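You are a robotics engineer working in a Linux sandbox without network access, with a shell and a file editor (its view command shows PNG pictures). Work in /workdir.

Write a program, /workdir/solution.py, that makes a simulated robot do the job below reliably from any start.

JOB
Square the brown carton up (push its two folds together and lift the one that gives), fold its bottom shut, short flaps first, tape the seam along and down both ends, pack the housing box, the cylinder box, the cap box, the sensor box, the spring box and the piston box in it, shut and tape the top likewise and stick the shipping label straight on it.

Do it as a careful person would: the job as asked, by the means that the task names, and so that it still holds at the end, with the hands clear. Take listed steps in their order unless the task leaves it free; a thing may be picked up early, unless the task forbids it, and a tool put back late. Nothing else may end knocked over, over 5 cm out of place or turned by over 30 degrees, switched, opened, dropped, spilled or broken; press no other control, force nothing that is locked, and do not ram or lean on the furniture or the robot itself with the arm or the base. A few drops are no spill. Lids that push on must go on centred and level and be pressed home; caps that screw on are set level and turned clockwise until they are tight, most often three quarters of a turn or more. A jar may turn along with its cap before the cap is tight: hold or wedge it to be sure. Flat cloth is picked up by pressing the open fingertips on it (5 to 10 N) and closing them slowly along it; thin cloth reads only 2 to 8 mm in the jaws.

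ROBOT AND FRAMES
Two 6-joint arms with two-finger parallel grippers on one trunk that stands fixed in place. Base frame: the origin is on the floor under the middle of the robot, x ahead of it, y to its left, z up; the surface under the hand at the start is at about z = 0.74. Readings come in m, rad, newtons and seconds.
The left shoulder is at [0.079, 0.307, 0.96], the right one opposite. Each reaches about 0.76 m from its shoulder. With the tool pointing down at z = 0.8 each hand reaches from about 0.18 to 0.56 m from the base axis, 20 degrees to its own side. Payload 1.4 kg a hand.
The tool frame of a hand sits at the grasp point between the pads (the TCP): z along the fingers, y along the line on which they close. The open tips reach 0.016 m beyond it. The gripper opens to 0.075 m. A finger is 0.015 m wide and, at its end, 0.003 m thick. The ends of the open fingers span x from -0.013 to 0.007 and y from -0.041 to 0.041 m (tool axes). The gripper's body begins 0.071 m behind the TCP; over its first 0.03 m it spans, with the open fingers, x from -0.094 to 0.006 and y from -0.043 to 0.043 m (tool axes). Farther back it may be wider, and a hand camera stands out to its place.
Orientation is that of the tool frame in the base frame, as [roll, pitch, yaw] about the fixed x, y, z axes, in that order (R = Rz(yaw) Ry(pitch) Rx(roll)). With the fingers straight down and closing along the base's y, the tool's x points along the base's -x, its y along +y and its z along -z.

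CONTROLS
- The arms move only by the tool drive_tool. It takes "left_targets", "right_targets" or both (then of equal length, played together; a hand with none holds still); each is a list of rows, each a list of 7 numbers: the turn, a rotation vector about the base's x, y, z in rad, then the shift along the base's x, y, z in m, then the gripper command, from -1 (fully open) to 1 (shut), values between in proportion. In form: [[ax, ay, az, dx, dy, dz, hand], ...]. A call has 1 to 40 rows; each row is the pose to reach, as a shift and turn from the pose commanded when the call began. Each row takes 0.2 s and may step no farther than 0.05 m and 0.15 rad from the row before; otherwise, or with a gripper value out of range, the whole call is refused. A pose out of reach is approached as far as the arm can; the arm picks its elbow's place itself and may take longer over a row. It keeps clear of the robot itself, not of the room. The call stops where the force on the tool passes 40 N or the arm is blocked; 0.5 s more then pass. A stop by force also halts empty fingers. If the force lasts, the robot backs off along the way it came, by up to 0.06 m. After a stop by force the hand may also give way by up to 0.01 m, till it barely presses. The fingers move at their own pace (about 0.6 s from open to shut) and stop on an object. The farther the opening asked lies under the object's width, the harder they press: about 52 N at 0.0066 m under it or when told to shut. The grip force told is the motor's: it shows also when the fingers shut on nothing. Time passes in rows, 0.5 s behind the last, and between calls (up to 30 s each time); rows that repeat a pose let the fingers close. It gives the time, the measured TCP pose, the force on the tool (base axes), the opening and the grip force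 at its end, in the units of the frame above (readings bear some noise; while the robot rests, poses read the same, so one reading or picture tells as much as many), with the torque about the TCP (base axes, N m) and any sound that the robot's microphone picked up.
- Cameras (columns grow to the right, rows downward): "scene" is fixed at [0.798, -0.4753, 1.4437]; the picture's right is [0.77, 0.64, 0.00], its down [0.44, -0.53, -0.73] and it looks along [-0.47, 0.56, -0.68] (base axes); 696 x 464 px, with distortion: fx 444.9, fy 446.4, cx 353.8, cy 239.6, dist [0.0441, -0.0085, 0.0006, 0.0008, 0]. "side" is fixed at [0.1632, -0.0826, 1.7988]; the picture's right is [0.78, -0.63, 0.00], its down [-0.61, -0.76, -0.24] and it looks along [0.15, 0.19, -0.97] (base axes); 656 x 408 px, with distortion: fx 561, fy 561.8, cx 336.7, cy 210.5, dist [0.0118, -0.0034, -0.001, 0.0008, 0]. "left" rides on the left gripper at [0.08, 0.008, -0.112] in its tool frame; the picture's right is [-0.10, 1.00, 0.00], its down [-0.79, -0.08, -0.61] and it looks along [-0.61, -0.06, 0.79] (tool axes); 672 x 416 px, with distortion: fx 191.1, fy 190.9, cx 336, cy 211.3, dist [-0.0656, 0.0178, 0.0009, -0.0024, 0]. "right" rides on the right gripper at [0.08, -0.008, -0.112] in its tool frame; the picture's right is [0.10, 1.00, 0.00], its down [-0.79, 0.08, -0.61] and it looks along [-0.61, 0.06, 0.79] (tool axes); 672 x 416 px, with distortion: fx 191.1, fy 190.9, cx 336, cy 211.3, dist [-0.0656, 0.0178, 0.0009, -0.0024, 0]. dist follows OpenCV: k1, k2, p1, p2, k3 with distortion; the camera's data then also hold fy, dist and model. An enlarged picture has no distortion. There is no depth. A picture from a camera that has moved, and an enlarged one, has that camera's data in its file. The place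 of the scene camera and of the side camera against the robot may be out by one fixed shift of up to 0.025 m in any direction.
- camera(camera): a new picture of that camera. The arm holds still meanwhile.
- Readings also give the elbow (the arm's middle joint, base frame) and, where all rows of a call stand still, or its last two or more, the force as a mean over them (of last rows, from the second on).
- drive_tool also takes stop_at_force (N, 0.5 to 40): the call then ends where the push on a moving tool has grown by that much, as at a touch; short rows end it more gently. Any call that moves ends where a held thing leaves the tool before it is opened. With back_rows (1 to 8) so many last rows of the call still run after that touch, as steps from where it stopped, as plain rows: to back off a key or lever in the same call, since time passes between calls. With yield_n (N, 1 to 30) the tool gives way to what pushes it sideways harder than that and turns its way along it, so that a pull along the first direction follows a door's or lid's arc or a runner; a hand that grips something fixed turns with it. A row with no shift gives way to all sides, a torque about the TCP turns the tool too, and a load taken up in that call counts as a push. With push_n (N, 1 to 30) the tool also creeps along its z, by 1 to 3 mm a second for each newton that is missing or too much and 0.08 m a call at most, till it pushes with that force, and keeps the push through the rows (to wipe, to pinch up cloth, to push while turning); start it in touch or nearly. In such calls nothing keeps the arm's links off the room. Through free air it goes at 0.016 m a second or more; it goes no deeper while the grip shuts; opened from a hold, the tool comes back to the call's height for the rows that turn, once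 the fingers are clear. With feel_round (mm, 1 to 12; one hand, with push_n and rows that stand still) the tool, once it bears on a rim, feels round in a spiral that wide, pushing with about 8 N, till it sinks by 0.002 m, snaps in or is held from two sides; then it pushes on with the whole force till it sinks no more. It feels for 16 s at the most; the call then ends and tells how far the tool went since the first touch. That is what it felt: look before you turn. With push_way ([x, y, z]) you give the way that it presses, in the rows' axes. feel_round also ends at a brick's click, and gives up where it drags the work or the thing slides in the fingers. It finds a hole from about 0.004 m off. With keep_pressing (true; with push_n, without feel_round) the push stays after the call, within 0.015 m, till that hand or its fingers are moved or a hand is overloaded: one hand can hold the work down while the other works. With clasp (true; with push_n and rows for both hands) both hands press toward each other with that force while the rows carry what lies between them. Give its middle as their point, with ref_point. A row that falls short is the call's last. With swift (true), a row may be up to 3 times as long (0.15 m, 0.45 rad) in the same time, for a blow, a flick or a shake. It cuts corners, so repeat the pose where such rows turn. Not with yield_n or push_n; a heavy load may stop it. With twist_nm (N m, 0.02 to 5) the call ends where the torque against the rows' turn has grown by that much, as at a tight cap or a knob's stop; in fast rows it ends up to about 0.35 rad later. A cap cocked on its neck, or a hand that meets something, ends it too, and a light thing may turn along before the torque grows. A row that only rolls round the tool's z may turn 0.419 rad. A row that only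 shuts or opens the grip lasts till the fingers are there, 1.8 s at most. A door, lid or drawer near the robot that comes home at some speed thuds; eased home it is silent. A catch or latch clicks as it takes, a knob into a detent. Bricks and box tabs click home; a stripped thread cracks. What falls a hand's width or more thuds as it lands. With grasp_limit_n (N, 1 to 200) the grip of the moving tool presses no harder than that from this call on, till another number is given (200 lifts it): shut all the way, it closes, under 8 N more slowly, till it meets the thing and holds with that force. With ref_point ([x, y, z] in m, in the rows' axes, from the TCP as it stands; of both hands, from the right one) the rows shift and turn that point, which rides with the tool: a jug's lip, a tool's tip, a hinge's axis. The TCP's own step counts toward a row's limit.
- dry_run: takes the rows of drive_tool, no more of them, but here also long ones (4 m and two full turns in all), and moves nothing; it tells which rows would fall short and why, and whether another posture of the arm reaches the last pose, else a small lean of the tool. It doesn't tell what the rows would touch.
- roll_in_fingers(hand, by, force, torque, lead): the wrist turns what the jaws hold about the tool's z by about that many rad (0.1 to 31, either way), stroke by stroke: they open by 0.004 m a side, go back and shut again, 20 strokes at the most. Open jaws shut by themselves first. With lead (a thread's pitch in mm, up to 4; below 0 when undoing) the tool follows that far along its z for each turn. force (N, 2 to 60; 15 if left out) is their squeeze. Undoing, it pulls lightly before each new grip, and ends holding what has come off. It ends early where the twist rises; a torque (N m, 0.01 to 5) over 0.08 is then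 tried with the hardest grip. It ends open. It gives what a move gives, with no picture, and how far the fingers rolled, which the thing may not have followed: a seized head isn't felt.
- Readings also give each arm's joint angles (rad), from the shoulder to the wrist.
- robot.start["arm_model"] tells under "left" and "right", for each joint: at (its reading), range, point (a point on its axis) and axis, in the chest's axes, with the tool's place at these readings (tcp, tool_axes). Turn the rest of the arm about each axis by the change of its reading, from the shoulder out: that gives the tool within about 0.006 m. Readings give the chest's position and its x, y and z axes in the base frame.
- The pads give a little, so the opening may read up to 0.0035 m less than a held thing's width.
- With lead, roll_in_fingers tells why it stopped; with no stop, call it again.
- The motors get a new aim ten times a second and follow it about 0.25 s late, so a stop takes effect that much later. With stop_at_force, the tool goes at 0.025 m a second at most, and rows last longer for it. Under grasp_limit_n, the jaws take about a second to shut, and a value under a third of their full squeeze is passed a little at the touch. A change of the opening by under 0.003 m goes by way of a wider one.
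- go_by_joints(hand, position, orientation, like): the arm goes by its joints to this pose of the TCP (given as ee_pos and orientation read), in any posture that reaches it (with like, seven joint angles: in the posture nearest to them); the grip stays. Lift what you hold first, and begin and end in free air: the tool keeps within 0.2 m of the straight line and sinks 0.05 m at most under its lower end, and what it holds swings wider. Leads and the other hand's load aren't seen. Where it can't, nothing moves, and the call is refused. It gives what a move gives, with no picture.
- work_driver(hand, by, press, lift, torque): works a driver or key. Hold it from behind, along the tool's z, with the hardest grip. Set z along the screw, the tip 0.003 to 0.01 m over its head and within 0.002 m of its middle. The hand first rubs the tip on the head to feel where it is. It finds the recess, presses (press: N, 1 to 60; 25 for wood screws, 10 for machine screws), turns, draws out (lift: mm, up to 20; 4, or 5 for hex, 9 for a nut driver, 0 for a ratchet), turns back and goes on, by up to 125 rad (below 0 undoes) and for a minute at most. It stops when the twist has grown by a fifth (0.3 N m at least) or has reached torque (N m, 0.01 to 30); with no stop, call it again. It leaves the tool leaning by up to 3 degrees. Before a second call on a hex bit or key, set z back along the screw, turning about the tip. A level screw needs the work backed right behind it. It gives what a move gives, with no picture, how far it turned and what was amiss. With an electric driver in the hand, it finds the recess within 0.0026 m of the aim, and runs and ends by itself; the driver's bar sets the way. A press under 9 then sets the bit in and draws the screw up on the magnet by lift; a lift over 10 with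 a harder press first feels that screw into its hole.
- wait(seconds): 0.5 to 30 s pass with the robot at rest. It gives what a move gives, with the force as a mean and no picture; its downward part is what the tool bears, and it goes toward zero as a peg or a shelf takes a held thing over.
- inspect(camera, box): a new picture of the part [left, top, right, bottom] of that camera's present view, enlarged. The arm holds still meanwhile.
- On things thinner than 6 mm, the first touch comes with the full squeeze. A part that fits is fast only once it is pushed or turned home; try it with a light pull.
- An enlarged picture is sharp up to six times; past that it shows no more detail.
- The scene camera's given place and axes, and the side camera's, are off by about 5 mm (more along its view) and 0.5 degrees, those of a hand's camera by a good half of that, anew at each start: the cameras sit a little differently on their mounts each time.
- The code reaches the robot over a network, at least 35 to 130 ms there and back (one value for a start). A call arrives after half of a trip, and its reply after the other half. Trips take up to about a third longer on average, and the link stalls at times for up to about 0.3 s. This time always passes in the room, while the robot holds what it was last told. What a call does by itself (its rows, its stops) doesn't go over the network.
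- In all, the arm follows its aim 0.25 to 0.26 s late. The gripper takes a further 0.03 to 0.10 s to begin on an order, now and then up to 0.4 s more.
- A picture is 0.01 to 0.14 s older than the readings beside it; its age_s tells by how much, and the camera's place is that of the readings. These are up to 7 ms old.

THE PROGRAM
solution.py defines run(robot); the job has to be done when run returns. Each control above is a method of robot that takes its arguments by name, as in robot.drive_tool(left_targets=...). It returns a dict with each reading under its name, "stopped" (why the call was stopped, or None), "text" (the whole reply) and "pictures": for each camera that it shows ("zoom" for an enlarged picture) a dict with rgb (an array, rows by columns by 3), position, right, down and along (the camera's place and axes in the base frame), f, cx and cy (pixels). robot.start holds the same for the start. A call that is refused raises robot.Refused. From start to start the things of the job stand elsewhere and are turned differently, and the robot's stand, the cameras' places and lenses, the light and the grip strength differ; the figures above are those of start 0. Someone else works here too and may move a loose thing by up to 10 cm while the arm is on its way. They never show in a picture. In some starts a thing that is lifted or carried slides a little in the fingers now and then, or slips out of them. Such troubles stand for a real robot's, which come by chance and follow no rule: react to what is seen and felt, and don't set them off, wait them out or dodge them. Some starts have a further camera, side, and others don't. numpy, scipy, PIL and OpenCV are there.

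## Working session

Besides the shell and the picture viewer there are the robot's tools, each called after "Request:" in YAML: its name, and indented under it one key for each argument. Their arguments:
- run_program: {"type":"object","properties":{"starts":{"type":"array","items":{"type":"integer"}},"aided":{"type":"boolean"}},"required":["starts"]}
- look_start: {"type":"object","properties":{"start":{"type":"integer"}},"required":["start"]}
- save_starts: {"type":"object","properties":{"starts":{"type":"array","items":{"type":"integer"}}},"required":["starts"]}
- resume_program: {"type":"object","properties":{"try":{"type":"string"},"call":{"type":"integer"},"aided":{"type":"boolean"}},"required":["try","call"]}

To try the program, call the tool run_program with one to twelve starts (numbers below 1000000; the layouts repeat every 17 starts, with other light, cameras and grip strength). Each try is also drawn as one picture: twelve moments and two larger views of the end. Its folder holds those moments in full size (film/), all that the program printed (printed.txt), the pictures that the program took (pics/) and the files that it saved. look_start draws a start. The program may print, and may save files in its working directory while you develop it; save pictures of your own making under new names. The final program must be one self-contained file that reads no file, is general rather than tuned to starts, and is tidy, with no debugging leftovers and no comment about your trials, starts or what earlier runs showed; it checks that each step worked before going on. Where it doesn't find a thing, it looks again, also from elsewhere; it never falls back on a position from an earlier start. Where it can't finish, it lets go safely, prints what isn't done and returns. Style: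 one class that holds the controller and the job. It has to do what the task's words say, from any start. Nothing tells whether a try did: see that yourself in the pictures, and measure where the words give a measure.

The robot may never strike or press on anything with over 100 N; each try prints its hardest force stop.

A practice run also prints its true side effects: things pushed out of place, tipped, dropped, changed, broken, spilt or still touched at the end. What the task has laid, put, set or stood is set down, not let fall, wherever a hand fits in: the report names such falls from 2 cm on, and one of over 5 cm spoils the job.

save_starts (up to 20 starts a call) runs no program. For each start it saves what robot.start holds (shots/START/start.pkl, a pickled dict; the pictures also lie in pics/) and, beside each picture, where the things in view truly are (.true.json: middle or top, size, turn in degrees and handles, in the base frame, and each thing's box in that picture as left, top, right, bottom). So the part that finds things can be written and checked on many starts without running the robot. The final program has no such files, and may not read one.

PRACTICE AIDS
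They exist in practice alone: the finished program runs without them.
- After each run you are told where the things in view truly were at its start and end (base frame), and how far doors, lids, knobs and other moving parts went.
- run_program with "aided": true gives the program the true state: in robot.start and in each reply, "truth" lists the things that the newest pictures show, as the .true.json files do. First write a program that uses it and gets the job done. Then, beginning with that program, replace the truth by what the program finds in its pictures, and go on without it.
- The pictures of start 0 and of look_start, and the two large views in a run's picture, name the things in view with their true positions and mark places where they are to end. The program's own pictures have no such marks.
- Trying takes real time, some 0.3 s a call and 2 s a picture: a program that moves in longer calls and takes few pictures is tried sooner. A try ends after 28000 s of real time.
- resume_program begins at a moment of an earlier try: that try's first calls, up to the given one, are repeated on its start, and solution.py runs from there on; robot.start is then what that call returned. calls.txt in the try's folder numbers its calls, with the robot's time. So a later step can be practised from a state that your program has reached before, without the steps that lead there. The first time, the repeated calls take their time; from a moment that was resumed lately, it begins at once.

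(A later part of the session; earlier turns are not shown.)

```bash
cd /workdir; cat src/h_carton.py
```

```text
    # ------------------------------------------------------------ working on the carton

    def refind(self, views, model, guess, spread, screens, widely):
        """Fits a model that begins with x, y and yaw, seeking it round about if need be: numbers and share."""
        found = [fit(views, model, guess, spread, screens=screens)[::2]]
        middle = np.mean([part.pos for part in model(guess)], 0)
        for view in best_views(views, middle, 0.15, 2) if widely and found[0][1] < 0.72 else ():
            for _, *place in search([view], lambda *site: model(np.r_[site, guess[3:]]), guess[:2], 0.14,
                                    guess[2] + np.arange(-48, 49, 8), screens, 0.01)[:3]:
                found.append(fit(views, model, np.r_[place, guess[3:]], spread, screens=screens)[::2])
        return max(found, key=lambda result: result[1] + 0.12 * (result is found[0]))

    def fit_carton(self, views, carton, widely):
        def shaped(x):
            return carton._replace(site=x[:3], corner=x[3], upper=x[4:])

        spread = np.r_[PLACE_DOUBT, 0.5 if carton.lower or carton.corner < 5 else 8,
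                       np.where(np.abs(carton.upper) < 10, 2, 12)]
        x, share = self.refind(views, lambda x: shaped(x).parts(), np.r_[carton.site, carton.corner, carton.upper],
                               spread, self.obstacles(["carton", "board"])[1:], widely)
        return shaped(x), share

    def merit(self, views, carton, share):
        """How well a state of the carton explains the views: by its outline, what it covers and its inner edges."""
        parts, others = carton.parts(), self.obstacles(["carton"])[1:]
        return share + sum(cover(view, parts, others, self.carton.centre()) / 0.02
                           + inner_edges(view, parts, others) / 330 for view in views)

    def see(self):
        """Looks at the carton with all cameras: it is in one of the `outcomes`, and in the first if held down."""
        self.outcomes = self.outcomes or (self.carton,)
        states = self.outcomes[:1] if self.aims["left"].force.any() else self.outcomes
        self.carton = states[0]
        x, y, height = self.carton.centre()
        site, idle = vec(x, y, self.carton.site[2]), [hand for hand in HANDS if not self.busy(hand)]
        self.approach(*at_site(site, self.steps_for(watching(height, site[2], idle), site, ())))
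        views = self.watch(states[0].centre(), 0.27) + [self.look(hand) for hand in idle]
        for widely in (False, True):
            carton, share = max((self.fit_carton(views, state, widely) for state in states),
                                key=lambda seen: self.merit(views, *seen))
            if share > 0.72:
                break
        if share < 0.5:
            raise RuntimeError("the carton is not as it should be")
        self.carton, self.outcomes = carton, ()
        for name in ("gun", "board"):
            if name in self.places:
                self.update(name, views)
        return views

    def update(self, name, views, widely=False):
        """Corrects a thing's place by the views; tells whether they show it."""
        place, share = max((self.refind(views, lambda x: THINGS[name].model(*x), self.places[name] + (0, 0, by),
                                        PLACE_DOUBT, self.obstacles([name, "board"])[1:], widely)
                            for by in ((0, 90) if name in BLOCKS else (0,))), key=lambda found: found[1])
        if share > 0.65:
            self.places[name] = place
        return share > 0.65

    def approach(self, step):
        """Takes the hands to a step, first the one that would be in the other's way."""
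        def room(hand):
            other = OTHER[hand]
            return self.clearance(self.body(hand, getattr(step, hand)), self.body(other, self.aims[other]), STAND)

        for hand in sorted(aims_of(step), key=room, reverse=True):
            self.travel(hand, getattr(step, hand))

    def steps_for(self, recipe, site, without=("carton",)):
        plan = self.plan([recipe], site, without)
        if plan.margin < -0.02:
            raise RuntimeError("there is no room to work")
        return plan.steps[0]

    def begin(self, recipe, *changes):
        """Goes to a recipe's first step, checks from there where the carton is, and gives the steps at that site.

        Each of the `changes` tells how the carton may be after them.
        """
        steps = self.steps_for(recipe, self.carton.site)
        self.park(*set(HANDS) - set(aims_of(steps[0])))
        self.approach(at_site(self.carton.site, steps)[0])
        views = self.watch(self.carton.centre(), 0.27) + [self.look(hand) for hand in aims_of(steps[0])]
        seen, share = self.fit_carton(views, self.carton, False)
        if share < 0.45 or np.linalg.norm(seen.centre() - self.carton.centre()) > 0.015:
            raise RuntimeError("the carton has moved")
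        self.carton, self.outcomes = seen, (*(seen._replace(**change) for change in changes), seen)
        return at_site(seen.site, steps)

    def perform(self, recipe, *changes):
        """Goes through a recipe and looks what has come of it."""
        self.move(*self.begin(recipe, *changes))
        self.see()

    def site_for(self, recipes, enough):
        """A better site for these recipes than the carton's own, or None if that has room enough."""
        here = min(self.plan(recipes, self.carton.site).margin,
                   *self.footing(rim_balls(self.carton), planes(self.obstacles(["carton"])), self.carton.site))
        if here > enough:
            return None
        there = self.plan(recipes, self.carton.site, roaming=self.carton)
        return there.site if there.margin > here + 0.005 else None

    def fingertip(self, hand):
        pos, rot = self.true_pose(hand)
        return pos + rot @ CORNER

    def span(self):
        return np.linalg.norm(self.fingertip("left") - self.fingertip("right"))

    def square_up(self):
        changes = [{"corner": corner} for corner in (88, 62, 35)]
        if self.carton.corner > 12:
            self.perform(squaring_on(self.carton.corner), *changes)
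            return
        for enough in (0.004, -0.002, -0.006):
            site = self.site_for([squaring(), hoisting()], enough)
            if site is None:
                break
            self.perform(carrying(pressing(), pressing(), seen_from(self.carton.site, site), 1.8), {"site": site})
        steps = self.begin(squaring(self.raised), *changes)
        touch, push, lift, finish = steps[:3], steps[3:7], steps[7:9], steps[9:]
        self.move(*touch)
        if max(self.fingertip(hand)[2] for hand in HANDS) > TABLE + 0.016:
            self.done.discard("survey")
            raise RuntimeError("something is in the way beside the carton")
        for hand in HANDS:
            self.errors[hand][14] += np.clip(TABLE - self.fingertip(hand)[2], -0.004, 0.004)
        self.move(*push)
        flat = self.span()
        if flat < LENGTH + WIDTH - 0.028:
            self.raised = max(self.raised - 0.002, -0.003)
            raise RuntimeError("a fingertip slipped off its fold")
        for harder in (1.05, 1.2, 1.35):
            self.move(Step(*(aim._replace(force=harder * aim.force) for aim in lift[0][:2]), 0.008, 2), lift[1])
            if flat - self.span() > 0.004:
                break
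        if not 0.004 < flat - self.span() < 0.045:
            self.move(lift[0], *push[::-1], touch[1])
            self.raised += 0.0015
            raise RuntimeError("the carton did not open")
        self.move(*finish)
        self.see()

    def stand_up(self):
        site = self.plan([tucking(TABLE + RIM, 170), pinching(90), dangling()], TUCKING_SITE,
                         roaming=self.carton._replace(lying=False)).site
        self.perform(carrying(hoisting(self.carton.corner), dangling(), seen_from(self.carton.site, site)),
                     {"site": site, "lying": False})

    def splay(self):
        """Bends back long flaps that lean inward, since the short flaps would jam against their ends."""
        for side, bent in zip((1, -1), self.carton.upper[1::2]):
            if 2.5 - 1.5 * self.retries < bent < 12:
                self.perform(splaying(self.carton.centre()[2], side))

    def tuck_bottom(self):
        corner, square, tuck = self.carton.corner, self.carton._replace(corner=90), tucking(TABLE + RIM, 170)
        if max(square.upper) < 12:
            site = self.plan([tuck, pinching(90), towing(TABLE + RIM)], square.site, roaming=square).site
            self.perform(carrying(pinching(corner), pinching(92), seen_from(square.site, site)),
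                         {"site": site, "corner": 90})
            if corner < 76 or self.carton.corner < 86:
                self.perform(overbending(self.carton.corner), {"corner": 90})
        self.splay()
        self.perform(tuck, {"upper": (90, 0, 90, 0)})

    def lay_down(self):
        self.make_room([ROLL_DOWN, ROLL_OVER], TAPING_SITE)
        site = self.carton.site + OFF_MIDDLE * heading(self.carton.site[2] + 90)
        self.perform(ROLL_DOWN, Carton(site, 90, lower=90)._asdict())

    def turn_upright(self):
        self.make_room([ROLL_OVER], TAPING_SITE)
        site = self.carton.site - OFF_MIDDLE * heading(self.carton.site[2] + 90)
        self.perform(ROLL_OVER, {"site": site, "lying": False})

    def tow(self, recipes, liked, reserved=()):
        """Drags the carton to where these recipes have most room, by its far flap if that stands upright."""
        centre, friction = self.carton.centre()[2], 0.3 + 0.25 * len(self.done & set(BOXES))
        hold = clasping(centre * Z) if self.carton.lying or max(self.carton.upper[1::2]) > 12 else towing(centre)
        site = self.plan([*recipes, hold], liked, roaming=self.carton, reserved=reserved).site
        if not alike(site, self.carton.site):
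            self.perform(carrying(hold, hold, seen_from(self.carton.site, site), friction), {"site": site})

    def make_room(self, recipes, liked, reserved=(), anyway=False):
        """Tows the carton if the recipes lack room where it is."""
        if anyway or self.plan(recipes, self.carton.site).margin < -0.01:
            self.tow(recipes, liked, reserved)

    def tuck_top(self):
        tuck = tucking(TABLE + FACE, 124)
        self.tow([tuck], TUCKING_SITE)
        self.splay()
        self.perform(tuck, *({"upper": (right, 0, left, 0)} for right, left in ((65, 65), (65, 15), (15, 65))))

    # ------------------------------------------------------------ taking things up

    def locate(self, name):
        """Looks all over the table for a thing that is not where it was; gives its name as it now stands, or None."""
        stances = [stance for stance in THINGS if stance.startswith(name)]
        self.places = {other: place for other, place in self.places.items() if other not in stances}
        views = self.look_round(OVER_MIDDLE + OVER_SIDE)
        place, merit, stance = max(((*self.find(stance, views, self.haunt(name, True), 0.55), stance)
                                    for stance in stances), key=lambda found: found[1])
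        if merit < 0.27:
            return None
        self.places[stance] = place
        return stance

    def take(self, name, recipe):
        """Takes up a thing by a recipe in the frame of its place, after a look from just above it."""
        for _ in range(4):
            if name not in self.places:
                raise RuntimeError(f"the {name} is not where it was")
            place = self.places[name]
            turns = (0, 180) if name in BLOCKS else (0,)
            plan = min((self.plan([recipe], place + (0, 0, by), [name, "board"]) for by in turns),
                       key=lambda plan: np.linalg.norm(plan.costs))
            if plan.margin < -0.03:
                del self.places[name]
                raise RuntimeError(f"the {name} is out of reach")
            self.places[name], steps = plan.site, plan.steps[0]
            self.approach(at_site(plan.site, steps)[0])
            views = self.watch(vec(*place[:2], TABLE), 0.27) + [self.look(hand) for hand in aims_of(steps[0])]
            if not (self.update(name, views, True) or any(self.update(name, [view]) for view in views[::-1])):
                del self.places[name]
            elif alike(self.places[name], plan.site):
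                self.update(name, views[-1:])
                off_board = np.any(np.abs(seen_from(self.places["board"], self.places[name])[:2]) > BOARD_SIZE / 2)
                steps = at_site(self.places[name], steps, (TABLE - BOARD_TOP) * (name in BLOCKS and off_board))
                self.taken = name, self.places[name], steps
                self.move(*steps)
                return self.places.pop(name)
        raise RuntimeError(f"the {name} does not lie still")

    def set_down(self, name, place, steps):
        """Lays a held thing at a place, going back through the steps that take it up there."""
        above, beside, down, low, high = steps
        self.approach(high)
        self.move(low._replace(pace=0.012), down._replace(pace=0.004, hold=1, grips=None))
        self.places[name] = place
        self.move(beside._replace(hold=3), above)
        self.update(name, [self.look(hand) for hand in aims_of(above)], True)

    def true_grasp(self, hand, parts, grasp):
        """How a hand truly holds a thing with these parts, as its own camera shows, or None if it does not."""
        views, (pos, rot) = [self.look(hand)], self.true_pose(hand)

        def changed(x):
            return grasp[0] + x[:3], from_rotvec(x[3:]) @ grasp[1]

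        def model(x):
            axes = rot @ changed(x)[1].T
            return [part._replace(pos=pos - axes @ changed(x)[0], rot=axes) for part in parts]

        found = [fit(views, model, np.r_[along, np.zeros(5)], (0.008, 0.001, 0.004, 0.015, 0.06, 0.015))[::2]
                 for along in np.linspace(-0.08, 0.08, 9)]
        x, share = max(found, key=lambda result: result[1] - 0.1 * (abs(result[0][0]) > 0.012))
        return changed(x) if share > 0.3 else None

    def gun_grasp(self):
        return self.true_grasp("right", gun_parts("gun", 0, 0, 0), GUN_GRASP)

    def handy_place(self, place):
        """This place for the gun or, if it is hard to take up there, a better one close by."""
        def room(there):
            return min(0.005, *(self.plan([taking_gun()], there + by * Z, ["carton", "gun"]).margin for by in (0, 7)))

        return max((place + by for by in product((0, 0.02, -0.02), (0, 0.02, -0.02), (0, -8, 8))), key=room)

    def fetch_gun(self):
        """Sees to it that the gun lies on its own side and within reach, bringing it back to its place if need be."""
        stances, enough = [*GUN_STANCES, "gun"], -0.003 if self.retries else -0.02
        for _ in stances:
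            stance = next((name for name in stances if name in self.places), None) or self.locate("gun")
            if stance is None:
                raise RuntimeError("the tape gun is not to be seen")
            place, without = self.places[stance], [stance, "board"]
            if stance == "gun" and self.plan([taking_gun()], place, ["carton", *without]).margin > enough:
                return
            grasp = min(handle_grasps(stance), key=lambda grasp: np.linalg.norm(np.r_[
                self.plan([fetching_gun(stance, grasp)], place, without).costs,
                self.plan([tipping_gun(stance, grasp)], self.gun_place, without).costs]))
            self.fetched = stance, grasp
            self.take(stance, fetching_gun(stance, grasp))
            self.put_gun_back()

    # ------------------------------------------------------------ sealing

    def seal(self, end):
        """Shuts the long flaps that face up and tapes them."""
        centre = self.carton.centre()[2]
        shutting, *later = {"bottom": (shutting_bottom, ROLL_DOWN, ROLL_OVER),
                            "top": (shutting_top, labelling(PINCHES[1]))}[end]
        self.fetch_gun()
        bent = max(self.carton.upper[1], 0)
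        shutting = shutting(bent) if bent < 30 else shutting_again(centre, bent)
        self.make_room([shutting, taping(centre), *later], TAPING_SITE, [self.room_for_gun()], anyway=bent < 12)
        changes = [{"upper": (90, far, 90, near)} for far, near in ((90, 90), (50, 50), (90, 25), (45, 8), (15, 50))]
        if min(self.carton.upper[1::2]) < 72:
            self.perform(shutting, *changes)
        self.outcomes = tuple(self.carton._replace(**change) for change in changes)
        if min(self.carton.upper[1::2]) < 55:
            raise RuntimeError("the long flaps did not shut")
        self.carton, self.outcomes = self.outcomes[0], self.outcomes[:2]
        self.fetched = None
        place = self.take("gun", taking_gun())
        if self.plan([taking_gun()], self.gun_place, ()).margin < -0.01:
            self.gun_place = place
        self.tape()
        self.put_gun_back()
        if not np.nanmin(self.tape_profile(self.see())) > 0.075:
            raise RuntimeError("the tape has a gap")
        self.done.add(end)

    def room_for_gun(self):
        """The space that the carton must leave for the hand that takes the gun."""
        body = self.body("right", at_site(self.places["gun"], taking_gun().steps(0.058))[1].right)
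        return shadow(np.vstack([body.hand, body.links]) + (0, 0, 0, 0.008), self.carton.centre()[2] + FACE)

    def tape(self):
        centre, site = self.carton.centre()[2], self.carton.site
        self.travel("right", at_site(site, self.steps_for(taping(centre), site))[0].right)
        grasp = self.gun_grasp()
        if grasp is None or np.linalg.norm(grasp[0] - GUN_GRASP[0]) > 0.018:
            raise RuntimeError("the tape gun does not sit in the hand as it should")
        above, hold, *steps = at_site(site, self.steps_for(taping(centre, grasp), site))
        wall, corner, rest = steps[:4], steps[4:7], steps[7:]
        if not self.busy("left"):
            self.travel("left", above.left)
            self.move(hold)
        self.move(above._replace(left=None), *wall)
        ahead = -heading(site[2])
        yielded = max(-self.miss("right", wall[-1].right) @ ahead - 0.006, 0)
        for further in (0, 0.008, 0.016):
            self.move(*at_site((yielded + further) * ahead, corner))
            if self.miss("right", self.aims["right"])[2] < 0.012:
                self.move(*at_site(yielded * ahead, rest))
                return
        raise RuntimeError("the roller does not get over the edge")

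    def tape_profile(self, views):
        """How much yellower the seam is than the card beside it, from the left leg's end to the right one's."""
        top, rot = self.carton.centre() + FACE * Z, turn(Z, self.carton.site[2])
        depths = np.arange(0.014, 0.036, 0.01)
        spots = ([(-END * X - depth * Z, -X) for depth in depths[::-1]]
                 + [(x * X, Z) for x in np.linspace(-0.1, 0.1, 21)] + [(END * X - depth * Z, X) for depth in depths])
        profile = np.full(len(spots), np.nan)
        for index, (spot, normal) in enumerate(spots):
            points = top + (spot + np.outer((-0.008, 0.008, -0.045, 0.045), Y)) @ rot.T
            for view in views:
                pixels, facing = project(view, points), unit(view["pose"][0] - points[0]) @ rot @ normal
                if facing > 0.25 and sample(view["free"], pixels).min() > 0.9:
                    yellow = sample(view["tone"], pixels) @ (1, -1, 0)
                    profile[index] = np.fmax(profile[index], yellow[:2].min() - yellow[2:].mean())
        return profile

    def put_gun_back(self):
        """Lays the gun in its place; one that had fallen is tipped over there, and has to be sought anew."""
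        self.park("left")
        place = self.gun_place
        if self.fetched:
            steps = at_site(place, self.steps_for(tipping_gun(*self.fetched), place, ()))
            self.approach(steps[0])
            self.move(*steps)
            self.places[self.fetched[0]] = place
            self.park("right")
            self.locate("gun")
            return
        self.approach(at_site(place, self.steps_for(taking_gun(), place))[-1])
        self.set_down("gun", place, at_site(place, self.steps_for(taking_gun(self.gun_grasp() or GUN_GRASP), place)))

    # ------------------------------------------------------------ packing and labelling

    def pack(self, name):
        if not self.busy("left"):
            stance = name if name in self.places else self.locate(name)
            if stance is None and np.linalg.norm((self.lost_at - self.carton.centre())[:2]) < END:
                self.done.add(name)
                return
            if stance in FALLEN:
                yaw = self.take(stance, laying(stance))[2] + 90 * stance.endswith("end")
                self.places[name] = vec(*self.aims["left"].pos[:2], yaw)
            self.make_room([stowing(box) for box in BOXES if box not in self.done], PACKING_SITE,
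                           anyway=not (self.done & set(BOXES) or self.retries))
            self.park("right")
            self.take(name, taking_box(name))
        self.approach(at_site(self.carton.site, self.steps_for(stowing(name), self.carton.site))[0])
        grasp = self.true_grasp("left", box_parts(name, 0, 0, 0), box_grasp(name))
        slid = grasp[0] - box_grasp(name)[0] if grasp else ZERO
        if abs(slid[0]) > 0.012 or not (grasp or self.retries):
            self.set_down(*self.taken)
            raise RuntimeError(f"the {name} box does not sit in the hand as it should")
        self.move(*self.begin(stowing(name, slid)))
        self.done.add(name)

    def lay_label(self):
        self.park("left")
        if not self.busy("right"):
            if "label" not in self.places and not self.locate("label"):
                raise RuntimeError("the label is not to be seen")
            self.pinch = max(PINCHES, key=lambda pinch: min(
                self.plan([taking_label(pinch)], self.places["label"], ["label", "board"]).margin, 0)
                + 0.1 * min(self.plan([labelling(pinch)], self.carton.site).margin, 0))
            self.make_room([labelling(self.pinch)], TAPING_SITE)
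            self.places["label"] = self.take("label", taking_label(self.pinch))
        site = self.carton.site
        above, *steps = self.steps_for(labelling(self.pinch), site)
        self.approach(*at_site(site, [above]))
        views = self.see() + [self.look("right")]
        if not alike(site, self.carton.site):
            raise RuntimeError("the carton has moved")

        def model(x):
            return label_parts(LABEL_SPOT + vec(0.016, 0, x[3]), x[4], *x[:3] + self.pinch.turned)

        doubt = (0.01, 0.01, 10, 0.004, 4)
        hanging = fit(views, model, np.r_[site, CARTON_TOP + 0.079, 46], doubt)[0]
        share = max(fit([view], model, hanging, doubt, [0.004])[2] for view in views)
        if share < 0.4:
            if self.retries and share < 0.2 and self.update("label", self.watch(vec(*self.taken[1][:2], TABLE), 0.27)):
                self.aims["right"] = self.aims["right"]._replace(load=NO_LOAD)
            raise RuntimeError("the label does not hang in the fingers as it should")
        self.park("left")
        self.move(*at_site(self.carton.site, at_site(seen_from(hanging[:3], site), steps)))
        self.done.add("laid")

    def press_label(self):
        views, site = self.see(), self.carton.site + self.pinch.turned
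        place, share = self.refind(views, lambda x: label_parts(CARTON_TOP * Z, 0, *x),
                                   site + turn(Z, site[2]) @ LABEL_SPOT, PLACE_DOUBT, (), True)
        if share < 0.5:
            raise RuntimeError("the label is not on the carton")
        steps = at_site(place, self.steps_for(dabbing(), place))
        self.park("left")
        self.approach(steps[0])
        self.move(*steps)
        self.done.add("pressed")
```

```bash
cd /workdir; cat src/f_core.py src/i_job.py
```

```text
class Packer:
    """Controls the robot and does the job."""

    def __init__(self, robot):
        self.robot = robot
        self.readings = robot.start
        self.cameras = {name: picture for name, picture in robot.start["pictures"].items() if name != "zoom"}
        self.errors = {name: np.zeros(18 if name in HANDS else 6) for name in self.cameras}
        self.casts = {}
        self.places = {}
        self.carton = self.pinch = self.gun_place = self.fetched = self.taken = None
        self.raised = 0.0
        self.lost_at = ZERO
        self.outcomes = ()
        self.done = set()
        self.retries = 0
        self.room = self.table = np.full(FLOOR.shape[:2], 1, np.float32)
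        self.sent = {hand: self.read_pose(hand) for hand in HANDS}
        self.aims = {hand: Aim(*self.sent[hand], WIDE) for hand in HANDS}
        self.unsure = set()
        self.drag = {hand: np.zeros(6) for hand in HANDS}

    # ------------------------------------------------------------ readings

    def call(self, control, **arguments):
        reply = getattr(self.robot, control)(**arguments)
        if "left_ee_pos" in reply:
            self.readings = reply
        return reply

    def read_pose(self, hand):
        return (vec(*self.readings[hand + "_ee_pos"]),
                Rotation.from_euler("xyz", self.readings[hand + "_orientation"]).as_matrix())

    def opening(self, hand):
        return self.readings[hand + "_opening"]

    def true_pose(self, hand, read=None, errors=None):
        """Where the tool truly is when its pose reads so."""
        errors = self.errors[hand] if errors is None else errors
        arm = chain(hand, joints_for(hand, *(read or self.read_pose(hand)))[0] + errors[:6])
        tilt, pivot = from_rotvec(errors[15:18]), vec(0.4, 0, TABLE)
        return pivot + errors[12:15] + tilt @ (arm.tcp - pivot), tilt @ arm.rot

    def joints(self, hand, aim):
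        """The joint angles, as they would read, that put the tool truly at the aim, and their room."""
        errors = self.errors[hand]
        tilt, pivot = from_rotvec(-errors[15:18]), vec(0.4, 0, TABLE)
        joints, room = joints_for(hand, pivot + tilt @ (aim.pos - errors[12:15] - pivot), tilt @ aim.rot, LEAST_BEND)
        joints -= errors[:6]
        return joints, min(joint_room(joints), room + 0.1)

    def aim_at(self, hand, joints):
        return Aim(*self.true_pose(hand, chain(hand, vec(*joints))[:2]), self.aims[hand].opening,
                   load=self.aims[hand].load)

    # ------------------------------------------------------------ moving

    def command(self, hand, aim, drag):
        joints = loaded(hand, aim, self.joints(hand, aim)[0]) + drag
        return chain(hand, np.clip(joints, JOINT_RANGE[:, 0] + 0.02, JOINT_RANGE[:, 1] - 0.02))[:2]

    def move(self, *steps):
        """Takes the hands through the steps, in as few calls as may be."""
        paths = {hand: [self.aims[hand]] for step in steps for hand in aims_of(step)}
        for index, step in enumerate(steps):
            ends = {hand: (path[-1], getattr(step, hand) or path[-1]) for hand, path in paths.items()}
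            count = max(self.rows_between(hand, *ends[hand], step.pace) for hand in paths)
            for hand, (start, end) in ends.items():
                paths[hand] += [blend(start, end, row / count) for row in range(1, count + 1)] + [end] * step.hold
            if step.grips or step.short or step.exact or index == len(steps) - 1:
                for first in range(1, len(paths[hand]), 40):
                    self.drive({hand: path[first:first + 40] for hand, path in paths.items()})
                if step.exact:
                    self.settle(step)
                paths = {hand: [self.aims[hand]] for hand in paths}
                self.check(step)

    def miss(self, hand, aim):
        """From where the aim's point of the tool is to where it should be."""
        pos, rot = self.true_pose(hand)
        return aim.pos - pos + (aim.rot - rot) @ aim.at

    def check(self, step):
        for hand, aim in aims_of(step).items():
            if step.grips and not max(step.grips - 0.006, 0.0004) < self.opening(hand) < step.grips + 0.009:
                raise RuntimeError(f"the {hand} hand does not hold what it should")
            miss = self.miss(hand, aim)
            if step.short and (miss[2] < -step.short or np.linalg.norm(miss[:2]) > 0.026):
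                raise RuntimeError(f"the {hand} hand does not get down to where it should")

    def settle(self, step):
        """Nudges the hands till they are at their aims, but for the way in which they press."""
        for _ in range(3):
            nudged = {}
            for hand, aim in aims_of(step).items():
                miss = self.miss(hand, aim)
                miss -= unit(aim.force) * (miss @ unit(aim.force))
                if np.linalg.norm(miss) > 0.05:
                    raise RuntimeError(f"something holds the {hand} hand back")
                if np.linalg.norm(miss) > 0.0016:
                    nudge = np.clip(0.8 * miss, -0.012, 0.012)
                    nudged[hand] = [aim._replace(pos=self.aims[hand].pos + share * nudge) for share in (0.4, 0.8, 1)]
            if not nudged:
                return
            self.drive(nudged)

    def rows_between(self, hand, start, end, pace):
        (pos0, rot0), (pos1, rot1) = (self.command(hand, aim, 0) for aim in (start, end))
        return int(max(np.linalg.norm(pos1 - pos0) / pace, np.linalg.norm(to_rotvec(rot1 @ rot0.T)) / 0.12)) + 1

    def rows_for(self, hand, path):
        """The rows that take a hand along a path, leading each joint by what its friction holds it back."""
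        (sent_pos, sent_rot), before, rows = self.sent[hand], self.joints(hand, self.aims[hand])[0], [np.zeros(7)]
        for aim in path:
            joints, last = self.joints(hand, aim)[0], from_rotvec(rows[-1][:3])
            self.drag[hand], before = np.clip(self.drag[hand] + 2 * (joints - before), -JOINT_DRAG, JOINT_DRAG), joints
            pos, rot = self.command(hand, aim, self.drag[hand])
            turned = from_rotvec(at_most(to_rotvec(rot @ sent_rot.T @ last.T), 0.145)) @ last
            moved = rows[-1][3:6] + at_most(pos - sent_pos - rows[-1][3:6], 0.049)
            rows.append(np.r_[to_rotvec(turned), moved, 1 - 2 * aim.opening / WIDE])
        return np.array(rows)

    def drive(self, paths):
        """Sends the hands along paths of equal length, going on past rows that fall only a little short."""
        rows = {hand: self.rows_for(hand, path) for hand, path in paths.items()}
        reply = self.call("drive_tool", **{hand + "_targets": rows[hand][1:].tolist() for hand in paths},
                          grasp_limit_n=min(aim.load.squeeze for path in paths.values() for aim in path))
        if reply["stopped"]:
            for hand in HANDS:
                self.sent[hand] = self.read_pose(hand)
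                self.aims[hand] = Aim(*self.true_pose(hand), self.aims[hand].opening, load=self.aims[hand].load)
            self.unsure = set(HANDS)
            raise RuntimeError(reply["stopped"])
        shorts = {hand: (int(row), float(metres), float(radians)) for hand, row, metres, radians in re.findall(
            r"(left|right) hand out of reach.*?row (\d+).*?short by (\S+) m and (\S+) rad", reply["text"])}
        done = min([row for row, _, _ in shorts.values()] + [len(path) for path in paths.values()])
        for hand, path in paths.items():
            (before, row), (_, metres, radians) = rows[hand][done - 1:done + 1], shorts.get(hand, ZERO)
            self.sent[hand] = (self.sent[hand][0] + row[3:6] + at_most((before - row)[3:6], metres),
                               from_rotvec(row[:3] + at_most((before - row)[:3], radians)) @ self.sent[hand][1])
            self.aims[hand] = path[done - 1]
        self.unsure |= set(shorts)
        for hand, (_, metres, radians) in shorts.items():
            if metres > 0.03 or radians > 0.14:
                self.aims[hand] = self.aim_at(hand, joints_for(hand, *self.sent[hand])[0])
                raise RuntimeError(f"the {hand} hand cannot reach where it should")
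        if any(path[done:] for path in paths.values()):
            self.drive({hand: path[done:] for hand, path in paths.items()})

    def body(self, hand, aim):
        joints, room = self.joints(hand, aim)
        told = loaded(hand, aim, joints)
        balls, arm = hand_balls(round(aim.opening, 3)), chain(hand, told)
        told_links = link_balls(arm)
        links = link_balls(chain(hand, joints)) if aim.force.any() else told_links
        return Body(np.vstack([placed(np.vstack([balls, aim.load.balls]), aim.pos, aim.rot), links[-2:]]), links[:-2],
                    np.vstack([placed(balls, arm.tcp, arm.rot), told_links[-2:]]), told_links[:-2],
                    min(room - 0.1, joint_room(told), 2 * (JOINT_GIVE - np.abs(told - joints).max()),
                        6 * (TOOL_GIVE - np.linalg.norm(arm.tcp - aim.pos))))

    def clearance(self, own, other, solids):
        """The room to spare between one arm's body and itself, the other's, the stand, walls and solids."""
        real, hand, links = np.vstack(own[:2]), own.told_hand, own.told_links
        least = min(gap(np.vstack([hand, links[-3:]]), STAND) - 0.028, gap(own.hand, STAND) - 0.012,
                    apart(hand[:-2], links[:6]) - 0.022, gap(real, solids),
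                    (on_floor(self.room, real) - 1.55 * real[:, 3]).min())
        if other is not None:
            least = min(least, apart(real, np.vstack(other[:2])) - 0.01,
                        *(apart(one.hand, two.links[5:10]) - 0.045 for one, two in ((own, other), (other, own))),
                        apart(hand, other.told_hand) - 0.013, apart(hand[:-2], other.told_links) - 0.05,
                        apart(links, np.vstack([other.told_hand[:-2], other.told_links])) - 0.05)
        return least

    def obstacles(self, without=()):
        """The parts of all things that stand on the table."""
        parts = [TABLE_TOP] + (self.carton.parts() if self.carton and "carton" not in without else [])
        for name, place in self.places.items():
            if name not in without and name != "carton":
                parts += THINGS[name].model(*place)
        return parts

    def travel(self, hand, goal):
        """Takes a hand through free air to an aim, round whatever is in the way."""
        solids, other = planes(self.obstacles()), self.body(OTHER[hand], self.aims[OTHER[hand]])
        first, last = (np.clip(self.joints(hand, aim)[0], *JOINT_RANGE.T) for aim in (self.aims[hand], goal))

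        def on_the_way(joints):
            return self.aim_at(hand, joints)._replace(opening=goal.opening)

        def spare(joints):
            off_axis = np.linalg.norm((chain(hand, joints).points[-1] - SHOULDER[hand])[:2])
            return min(self.clearance(self.body(hand, on_the_way(joints)), other, solids), off_axis - 0.11)

        def between(stops):
            return np.vstack([np.linspace(a, b, int(np.abs((b - a) * JOINT_LEVER).sum() / 0.04) + 2)[1:]
                              for a, b in zip(stops, stops[1:])])

        ends = [(joints, min(spare(joints), 0.02) - 0.003) for joints in (first, last)]
        chance = np.random.default_rng(self.retries)
        detours = [[np.clip(first + share * (last - first) + chance.normal(0, size, 6) / np.sqrt(JOINT_LEVER),
                            JOINT_RANGE[:, 0] + 0.05, JOINT_RANGE[:, 1] - 0.05) for share in shares]
                   for size in np.linspace(0.05, 0.4, 250) for shares in ((0.5,), (0.1, 0.9))]
        best = (-np.inf, None)
        for stops in [[]] + detours:
            path, worst = between([first, *stops, last]), 0
            for joints in chance.permutation(path):
                wanted = min(0.02, *(end + 0.1 * np.abs((joints - at) * JOINT_LEVER).sum() for at, end in ends))
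                worst = min(worst, spare(joints) - wanted)
                if worst < best[0]:
                    break
            else:
                best = (worst, path)
            if best[0] >= 0:
                break
        if best[0] < -0.022:
            raise RuntimeError(f"there is no free way for the {hand} hand")
        self.move(*(Step(**{hand: aim}, pace=0.04) for aim in [*map(on_the_way, best[1][:-1]), goal]))

    def park(self, *hands):
        for hand in hands:
            if np.abs(self.joints(hand, self.aims[hand])[0] - PARKED).max() > 0.02:
                self.travel(hand, self.aim_at(hand, PARKED))
            if hand in self.unsure:
                self.unsure.remove(hand)
                self.call("go_by_joints", hand=hand, position=self.sent[hand][0].tolist(),
                          orientation=Rotation.from_matrix(self.sent[hand][1]).as_euler("xyz").tolist(),
                          like=list(self.readings[hand + "_joint angles"]))

    # ------------------------------------------------------------ planning

    def busy(self, hand):
        """Whether a hand presses on something or carries it."""
        return bool(self.aims[hand].force.any() or self.aims[hand].load.name)

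    def margins(self, steps, solids):
        """For each aim of the steps, the room to spare in the joints and round the arm, in metres."""
        margins, bodies = [], {hand: self.body(hand, self.aims[hand]) for hand in HANDS if self.busy(hand)}
        for step in steps:
            bodies.update({hand: self.body(hand, aim) for hand, aim in aims_of(step).items()})
            for hand in aims_of(step):
                margins += [0.1 * bodies[hand].room, self.clearance(bodies[hand], bodies.get(OTHER[hand]), solids)]
        return margins

    def footing(self, rim, solids, site):
        """The room to spare round a carton's rim at a site, and between its foot and the table's edge."""
        balls = placed(rim, vec(*site[:2], 0), turn(Z, site[2]))
        return [gap(balls, solids), on_floor(self.room, balls).min() - 0.02,
                on_floor(self.table, 0.75 * balls[:, :2] + 0.25 * site[:2]).min()]

    def plan(self, recipes, site, without=("carton",), roaming=None, reserved=()):
        """Chooses the recipes' arguments, and a site for a `roaming` carton, so that most room is left.

        After repeated trouble the choices vary a little.
        """
        solids = planes(self.obstacles(without))
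        footing = partial(self.footing, roaming and rim_balls(roaming), planes([*self.obstacles(without), *reserved]))
        sites = [(0.15, site[0], 0.65), (-0.4, site[1], 0.4), (-160, site[2], 30)] if roaming else []
        low, best, high = np.reshape(sum((list(recipe.choices) for recipe in recipes), sites), (-1, 3)).T
        chance = np.random.default_rng(self.retries)
        liked = 1 + np.clip(chance.normal((best - low) / (high - low), 0.1 * (self.retries > 1)), 0.02, 0.98)

        @lru_cache(None)
        def judge(index, place, choice):
            steps = recipes[index].steps(*choice)
            return steps, self.margins(at_site(place, steps), solids)

        def outcome(shares):
            values = iter(low + (shares - 1) * (high - low))
            place = vec(*islice(values, 3)) if roaming else site
            judged = [judge(index, tuple(place), tuple(islice(values, len(recipe.choices))))
                      for index, recipe in enumerate(recipes)]
            margins = sum((margins for _, margins in judged), [])
            if roaming:
                margins += footing(place) * 4 + [footing(on_way)[0] + EASE
                                                 for on_way in np.linspace(roaming.site, place, 6)[1:-1]]
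            lack = np.maximum(1 - np.array(margins) / EASE, 0)
            return Plan(min(margins), place, [steps for steps, _ in judged],
                        np.r_[lack * (1 + np.minimum(lack, 3)), 0.7 * (shares - liked)])

        def cost(shares):
            return np.linalg.norm(outcome(shares).costs)

        if len(liked) == 0 or cost(liked) == 0:
            return outcome(liked)
        starts, spread = [liked], np.where(np.arange(len(liked)) < len(sites), 1, 6)
        for _ in range(6000 if roaming else 12):
            shares = np.clip(liked + chance.normal(0.1, 0.15, len(liked)), 1.02, 1.98)
            shares[:len(sites)] = chance.uniform(1, 2, len(sites))
            if len(starts) < 120 and (not roaming or min(footing(low + (shares - 1) * (high - low))) > 0):
                starts.append(shares)
        starts.sort(key=cost)
        found = starts[0]
        for index in range(7 if roaming else 2):
            nearby = np.clip(found + chance.normal(0, 0.02, (30, len(liked))) * spread, 1.02, 1.98)
            start = starts[index] if index < min(len(starts), 4) else min(nearby, key=cost)
            found = min(found, optimize.least_squares(lambda x: outcome(x).costs, start, bounds=(1, 2), diff_step=0.002,
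                                                      x_scale=0.03 * spread, ftol=0.003, max_nfev=18).x, key=cost)
            if cost(found) < 1 + 0.25 * index:
                break
        return outcome(found)

    # ------------------------------------------------------------ looking

    def camera_pose(self, view, errors):
        pos, rot = view["given"]
        if view["camera"] not in HANDS:
            return pos + errors[:3], from_rotvec(errors[3:]) @ rot
        (read_pos, read_rot), (true_pos, true_rot) = view["read"], self.true_pose(view["camera"], view["read"], errors)
        return (true_pos + true_rot @ (read_rot.T @ (pos - read_pos) + errors[6:9]),
                true_rot @ from_rotvec(errors[9:12]) @ read_rot.T @ rot)

    def optics(self, camera, picture):
        view = {"camera": camera, "read": camera in HANDS and self.read_pose(camera), "maps": {},
                "given": (vec(*picture["position"]), frame(vec(*picture["along"]), x=vec(*picture["right"]))),
                "focal": vec(picture["f"], picture.get("fy", picture["f"])),
                "middle": vec(picture["cx"], picture["cy"]), "dist": vec(*picture.get("dist", np.zeros(5)))}
        view["pose"] = self.camera_pose(view, self.errors[camera])
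        return view

    def develop(self, camera, picture):
        """A picture with its optics, its colours freed of the cast, and a mask of the robot's arms."""
        view = self.optics(camera, picture)
        view["rgb"] = cv2.GaussianBlur(np.asarray(picture["rgb"], np.float32), (0, 0), 0.7)
        logs = np.log(view["rgb"] + 4)
        tone = np.dstack([logs[..., 0] - logs[..., 1], logs[..., 2] - logs[..., 1], logs.mean(2)])
        if camera not in self.casts:
            self.casts[camera] = colour_cast(view, tone)
        view["tone"] = tone - self.casts[camera]
        height, width = tone.shape[:2]
        grid = np.stack(np.meshgrid(np.arange(2, width, 4), np.arange(2, height, 4)), -1)
        ways, hidden = rays(view, grid), False
        for hand in HANDS:
            balls = np.vstack(self.body(hand, Aim(*self.true_pose(hand), self.opening(hand)))[:2])
            offsets, radii = balls[:, :3] - view["pose"][0], balls[:, 3] + (0.003 if hand == camera else 0.01)
            tangents = (offsets ** 2).sum(1) - radii ** 2
            hidden |= (ways @ offsets[tangents > 0.003].T > np.sqrt(tangents[tangents > 0.003])).any(1)
        if view["pose"][0][0] < 0.2:
            hidden |= first_hits(view["pose"][0], ways, [BEAM])[1] == 0
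        view["free"] = cv2.resize(1 - hidden.reshape(grid.shape[:2]).astype(np.float32), (width, height))
        return view

    def look(self, camera):
        return self.develop(camera, self.call("camera", camera=camera)["pictures"][camera])

    def watch(self, point, radius):
        """Enlarged views of a place from the fixed cameras."""
        views = []
        for camera in sorted(set(self.cameras) - set(HANDS)):
            optics = self.optics(camera, self.cameras[camera])
            half = radius * optics["focal"] / np.linalg.norm(point - optics["pose"][0])
            size = np.shape(self.cameras[camera]["rgb"])[1::-1]
            box = np.clip(project(optics, point) + [-half, half], 0, size).astype(int)
            if (box[1] - box[0] > 0.8 * half).all():
                reply = self.call("inspect", camera=camera, box=box.ravel().tolist())
                views.append(self.develop(camera, reply["pictures"]["zoom"]))
        return views

    def find(self, name, views, region, least=0.45):
        """Seeks a thing within a region of FLOOR: its place, or None, and how well the views bear it out."""
        thing, others = THINGS[name], self.obstacles([name, "board"])
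        best, merit = None, 0
        for middle in patches(mosaic(views, thing.colour, thing.height) * region, thing.width, region, thing.patches):
            near = best_views(views, vec(*middle, TABLE + thing.height), 0.02 + 0.7 * thing.width, 5)
            for view in near[:3]:
                rough = search([view], thing.model, middle, 0.015 + thing.width / 3, thing.yaws, others[1:],
                               0.004 + thing.width / 30, thing.hub)
                for _, *guess in rough[rough[:, 0] > max(merit, 0.15)][:2]:
                    place, _, share = fit([view], lambda x: thing.model(*x), guess, PLACE_DOUBT,
                                          (0.012, 0.007, 0.004), others[1:])
                    if share > least and gap(np.array([[*place[:2], TABLE + 0.02, 0.015]]), planes(others)) > 0:
                        support = share * np.mean([search([each], thing.model, place[:2], 0.008, place[2:], others[1:],
                                                          0.004)[0, 0] for each in near])
                        best, merit = (place, support) if support > merit else (best, merit)
        for view in views:
            view["maps"].clear()
        return best, merit
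    # ------------------------------------------------------------ the job

    def undone(self):
        """The stages that are still to do, by how the carton was last seen: words and action."""
        done, carton = self.done, self.carton or Carton(ZERO)
        turned, long_flaps_bent = carton.lower > 0, max(carton.upper[1::2]) > 12
        return [(words, action) for words, action, finished in (
            ("find the things", self.survey, "survey" in done),
            ("square the carton up", self.square_up, carton.corner > 58 or not carton.lying),
            ("stand it on end", self.stand_up, turned or not carton.lying),
            ("fold the short bottom flaps", self.tuck_bottom, turned or long_flaps_bent or min(carton.upper[::2]) > 80),
            ("shut and tape the bottom", partial(self.seal, "bottom"), "bottom" in done),
            ("lay the carton down", self.lay_down, turned),
            ("turn it upright", self.turn_upright, turned and not carton.lying),
            *((f"pack the {name} box", partial(self.pack, name), name in done) for name in BOXES),
            ("fold the short top flaps", self.tuck_top, turned and (long_flaps_bent or min(carton.upper[::2]) > 50)),
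            ("shut and tape the top", partial(self.seal, "top"), "top" in done),
            ("lay the label on", self.lay_label, "laid" in done),
            ("press the label down", self.press_label, "pressed" in done)) if not finished]

    def let_go(self):
        """Takes the force off both hands and draws them back; they keep only what they carry."""
        eased, back = {}, {}
        for hand, aim in self.aims.items():
            here = Aim(*self.true_pose(hand), aim.opening, load=aim.load)
            if aim.load.name and (self.opening(hand) > 0.012 or aim.load.name == "label"):
                eased[hand], back[hand] = here, shifted(here, np.clip(1.0 - here.pos[2], 0.02, 0.12) * Z)
            else:
                self.lost_at = here.pos if aim.load.name else self.lost_at
                opening = min(self.opening(hand) + 0.008, WIDE) if aim.opening == 0 else aim.opening
                eased[hand] = here._replace(opening=opening, load=NO_LOAD)
                back[hand] = shifted(eased[hand], 0.015 * Z - 0.05 * here.rot[:, 2])
            if min(self.margins([Step(**{hand: back[hand]})], STAND)) < -0.012:
                back[hand] = eased[hand]
        self.move(Step(**eased, pace=0.01, hold=3), Step(**back, pace=0.01))

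    def recover(self):
        """After trouble: frees the hands, puts the gun back and looks at the carton anew."""
        self.let_go()
        if self.aims["right"].load.name == "gun":
            self.put_gun_back()
        self.park(*HANDS)
        if "survey" in self.done:
            self.see()

    def attempt(self, action):
        """Tells whether an action went through without trouble."""
        try:
            action()
        except (RuntimeError, self.robot.Refused) as trouble:
            print("Trouble:", trouble)
            self.retries += 1
            return False
        return True

    def work(self):
        tries, sound = Counter(), True
        while sound and (stages := self.undone()) and tries[stages[0][0]] < TRIES:
            words, action = stages[0]
            self.retries = tries[words]
            tries[words] += 1
            sound = any(self.attempt(each) for each in (action, self.recover, self.recover, self.recover))
        if not sound:
            self.attempt(self.let_go)
        if self.aims["left"].load.name:
            self.attempt(partial(self.set_down, *self.taken))
        self.attempt(partial(self.park, *HANDS))
        if self.undone():
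            print("Not done:", ", ".join(words for words, _ in self.undone()))


def run(robot):
    Packer(robot).work()
```

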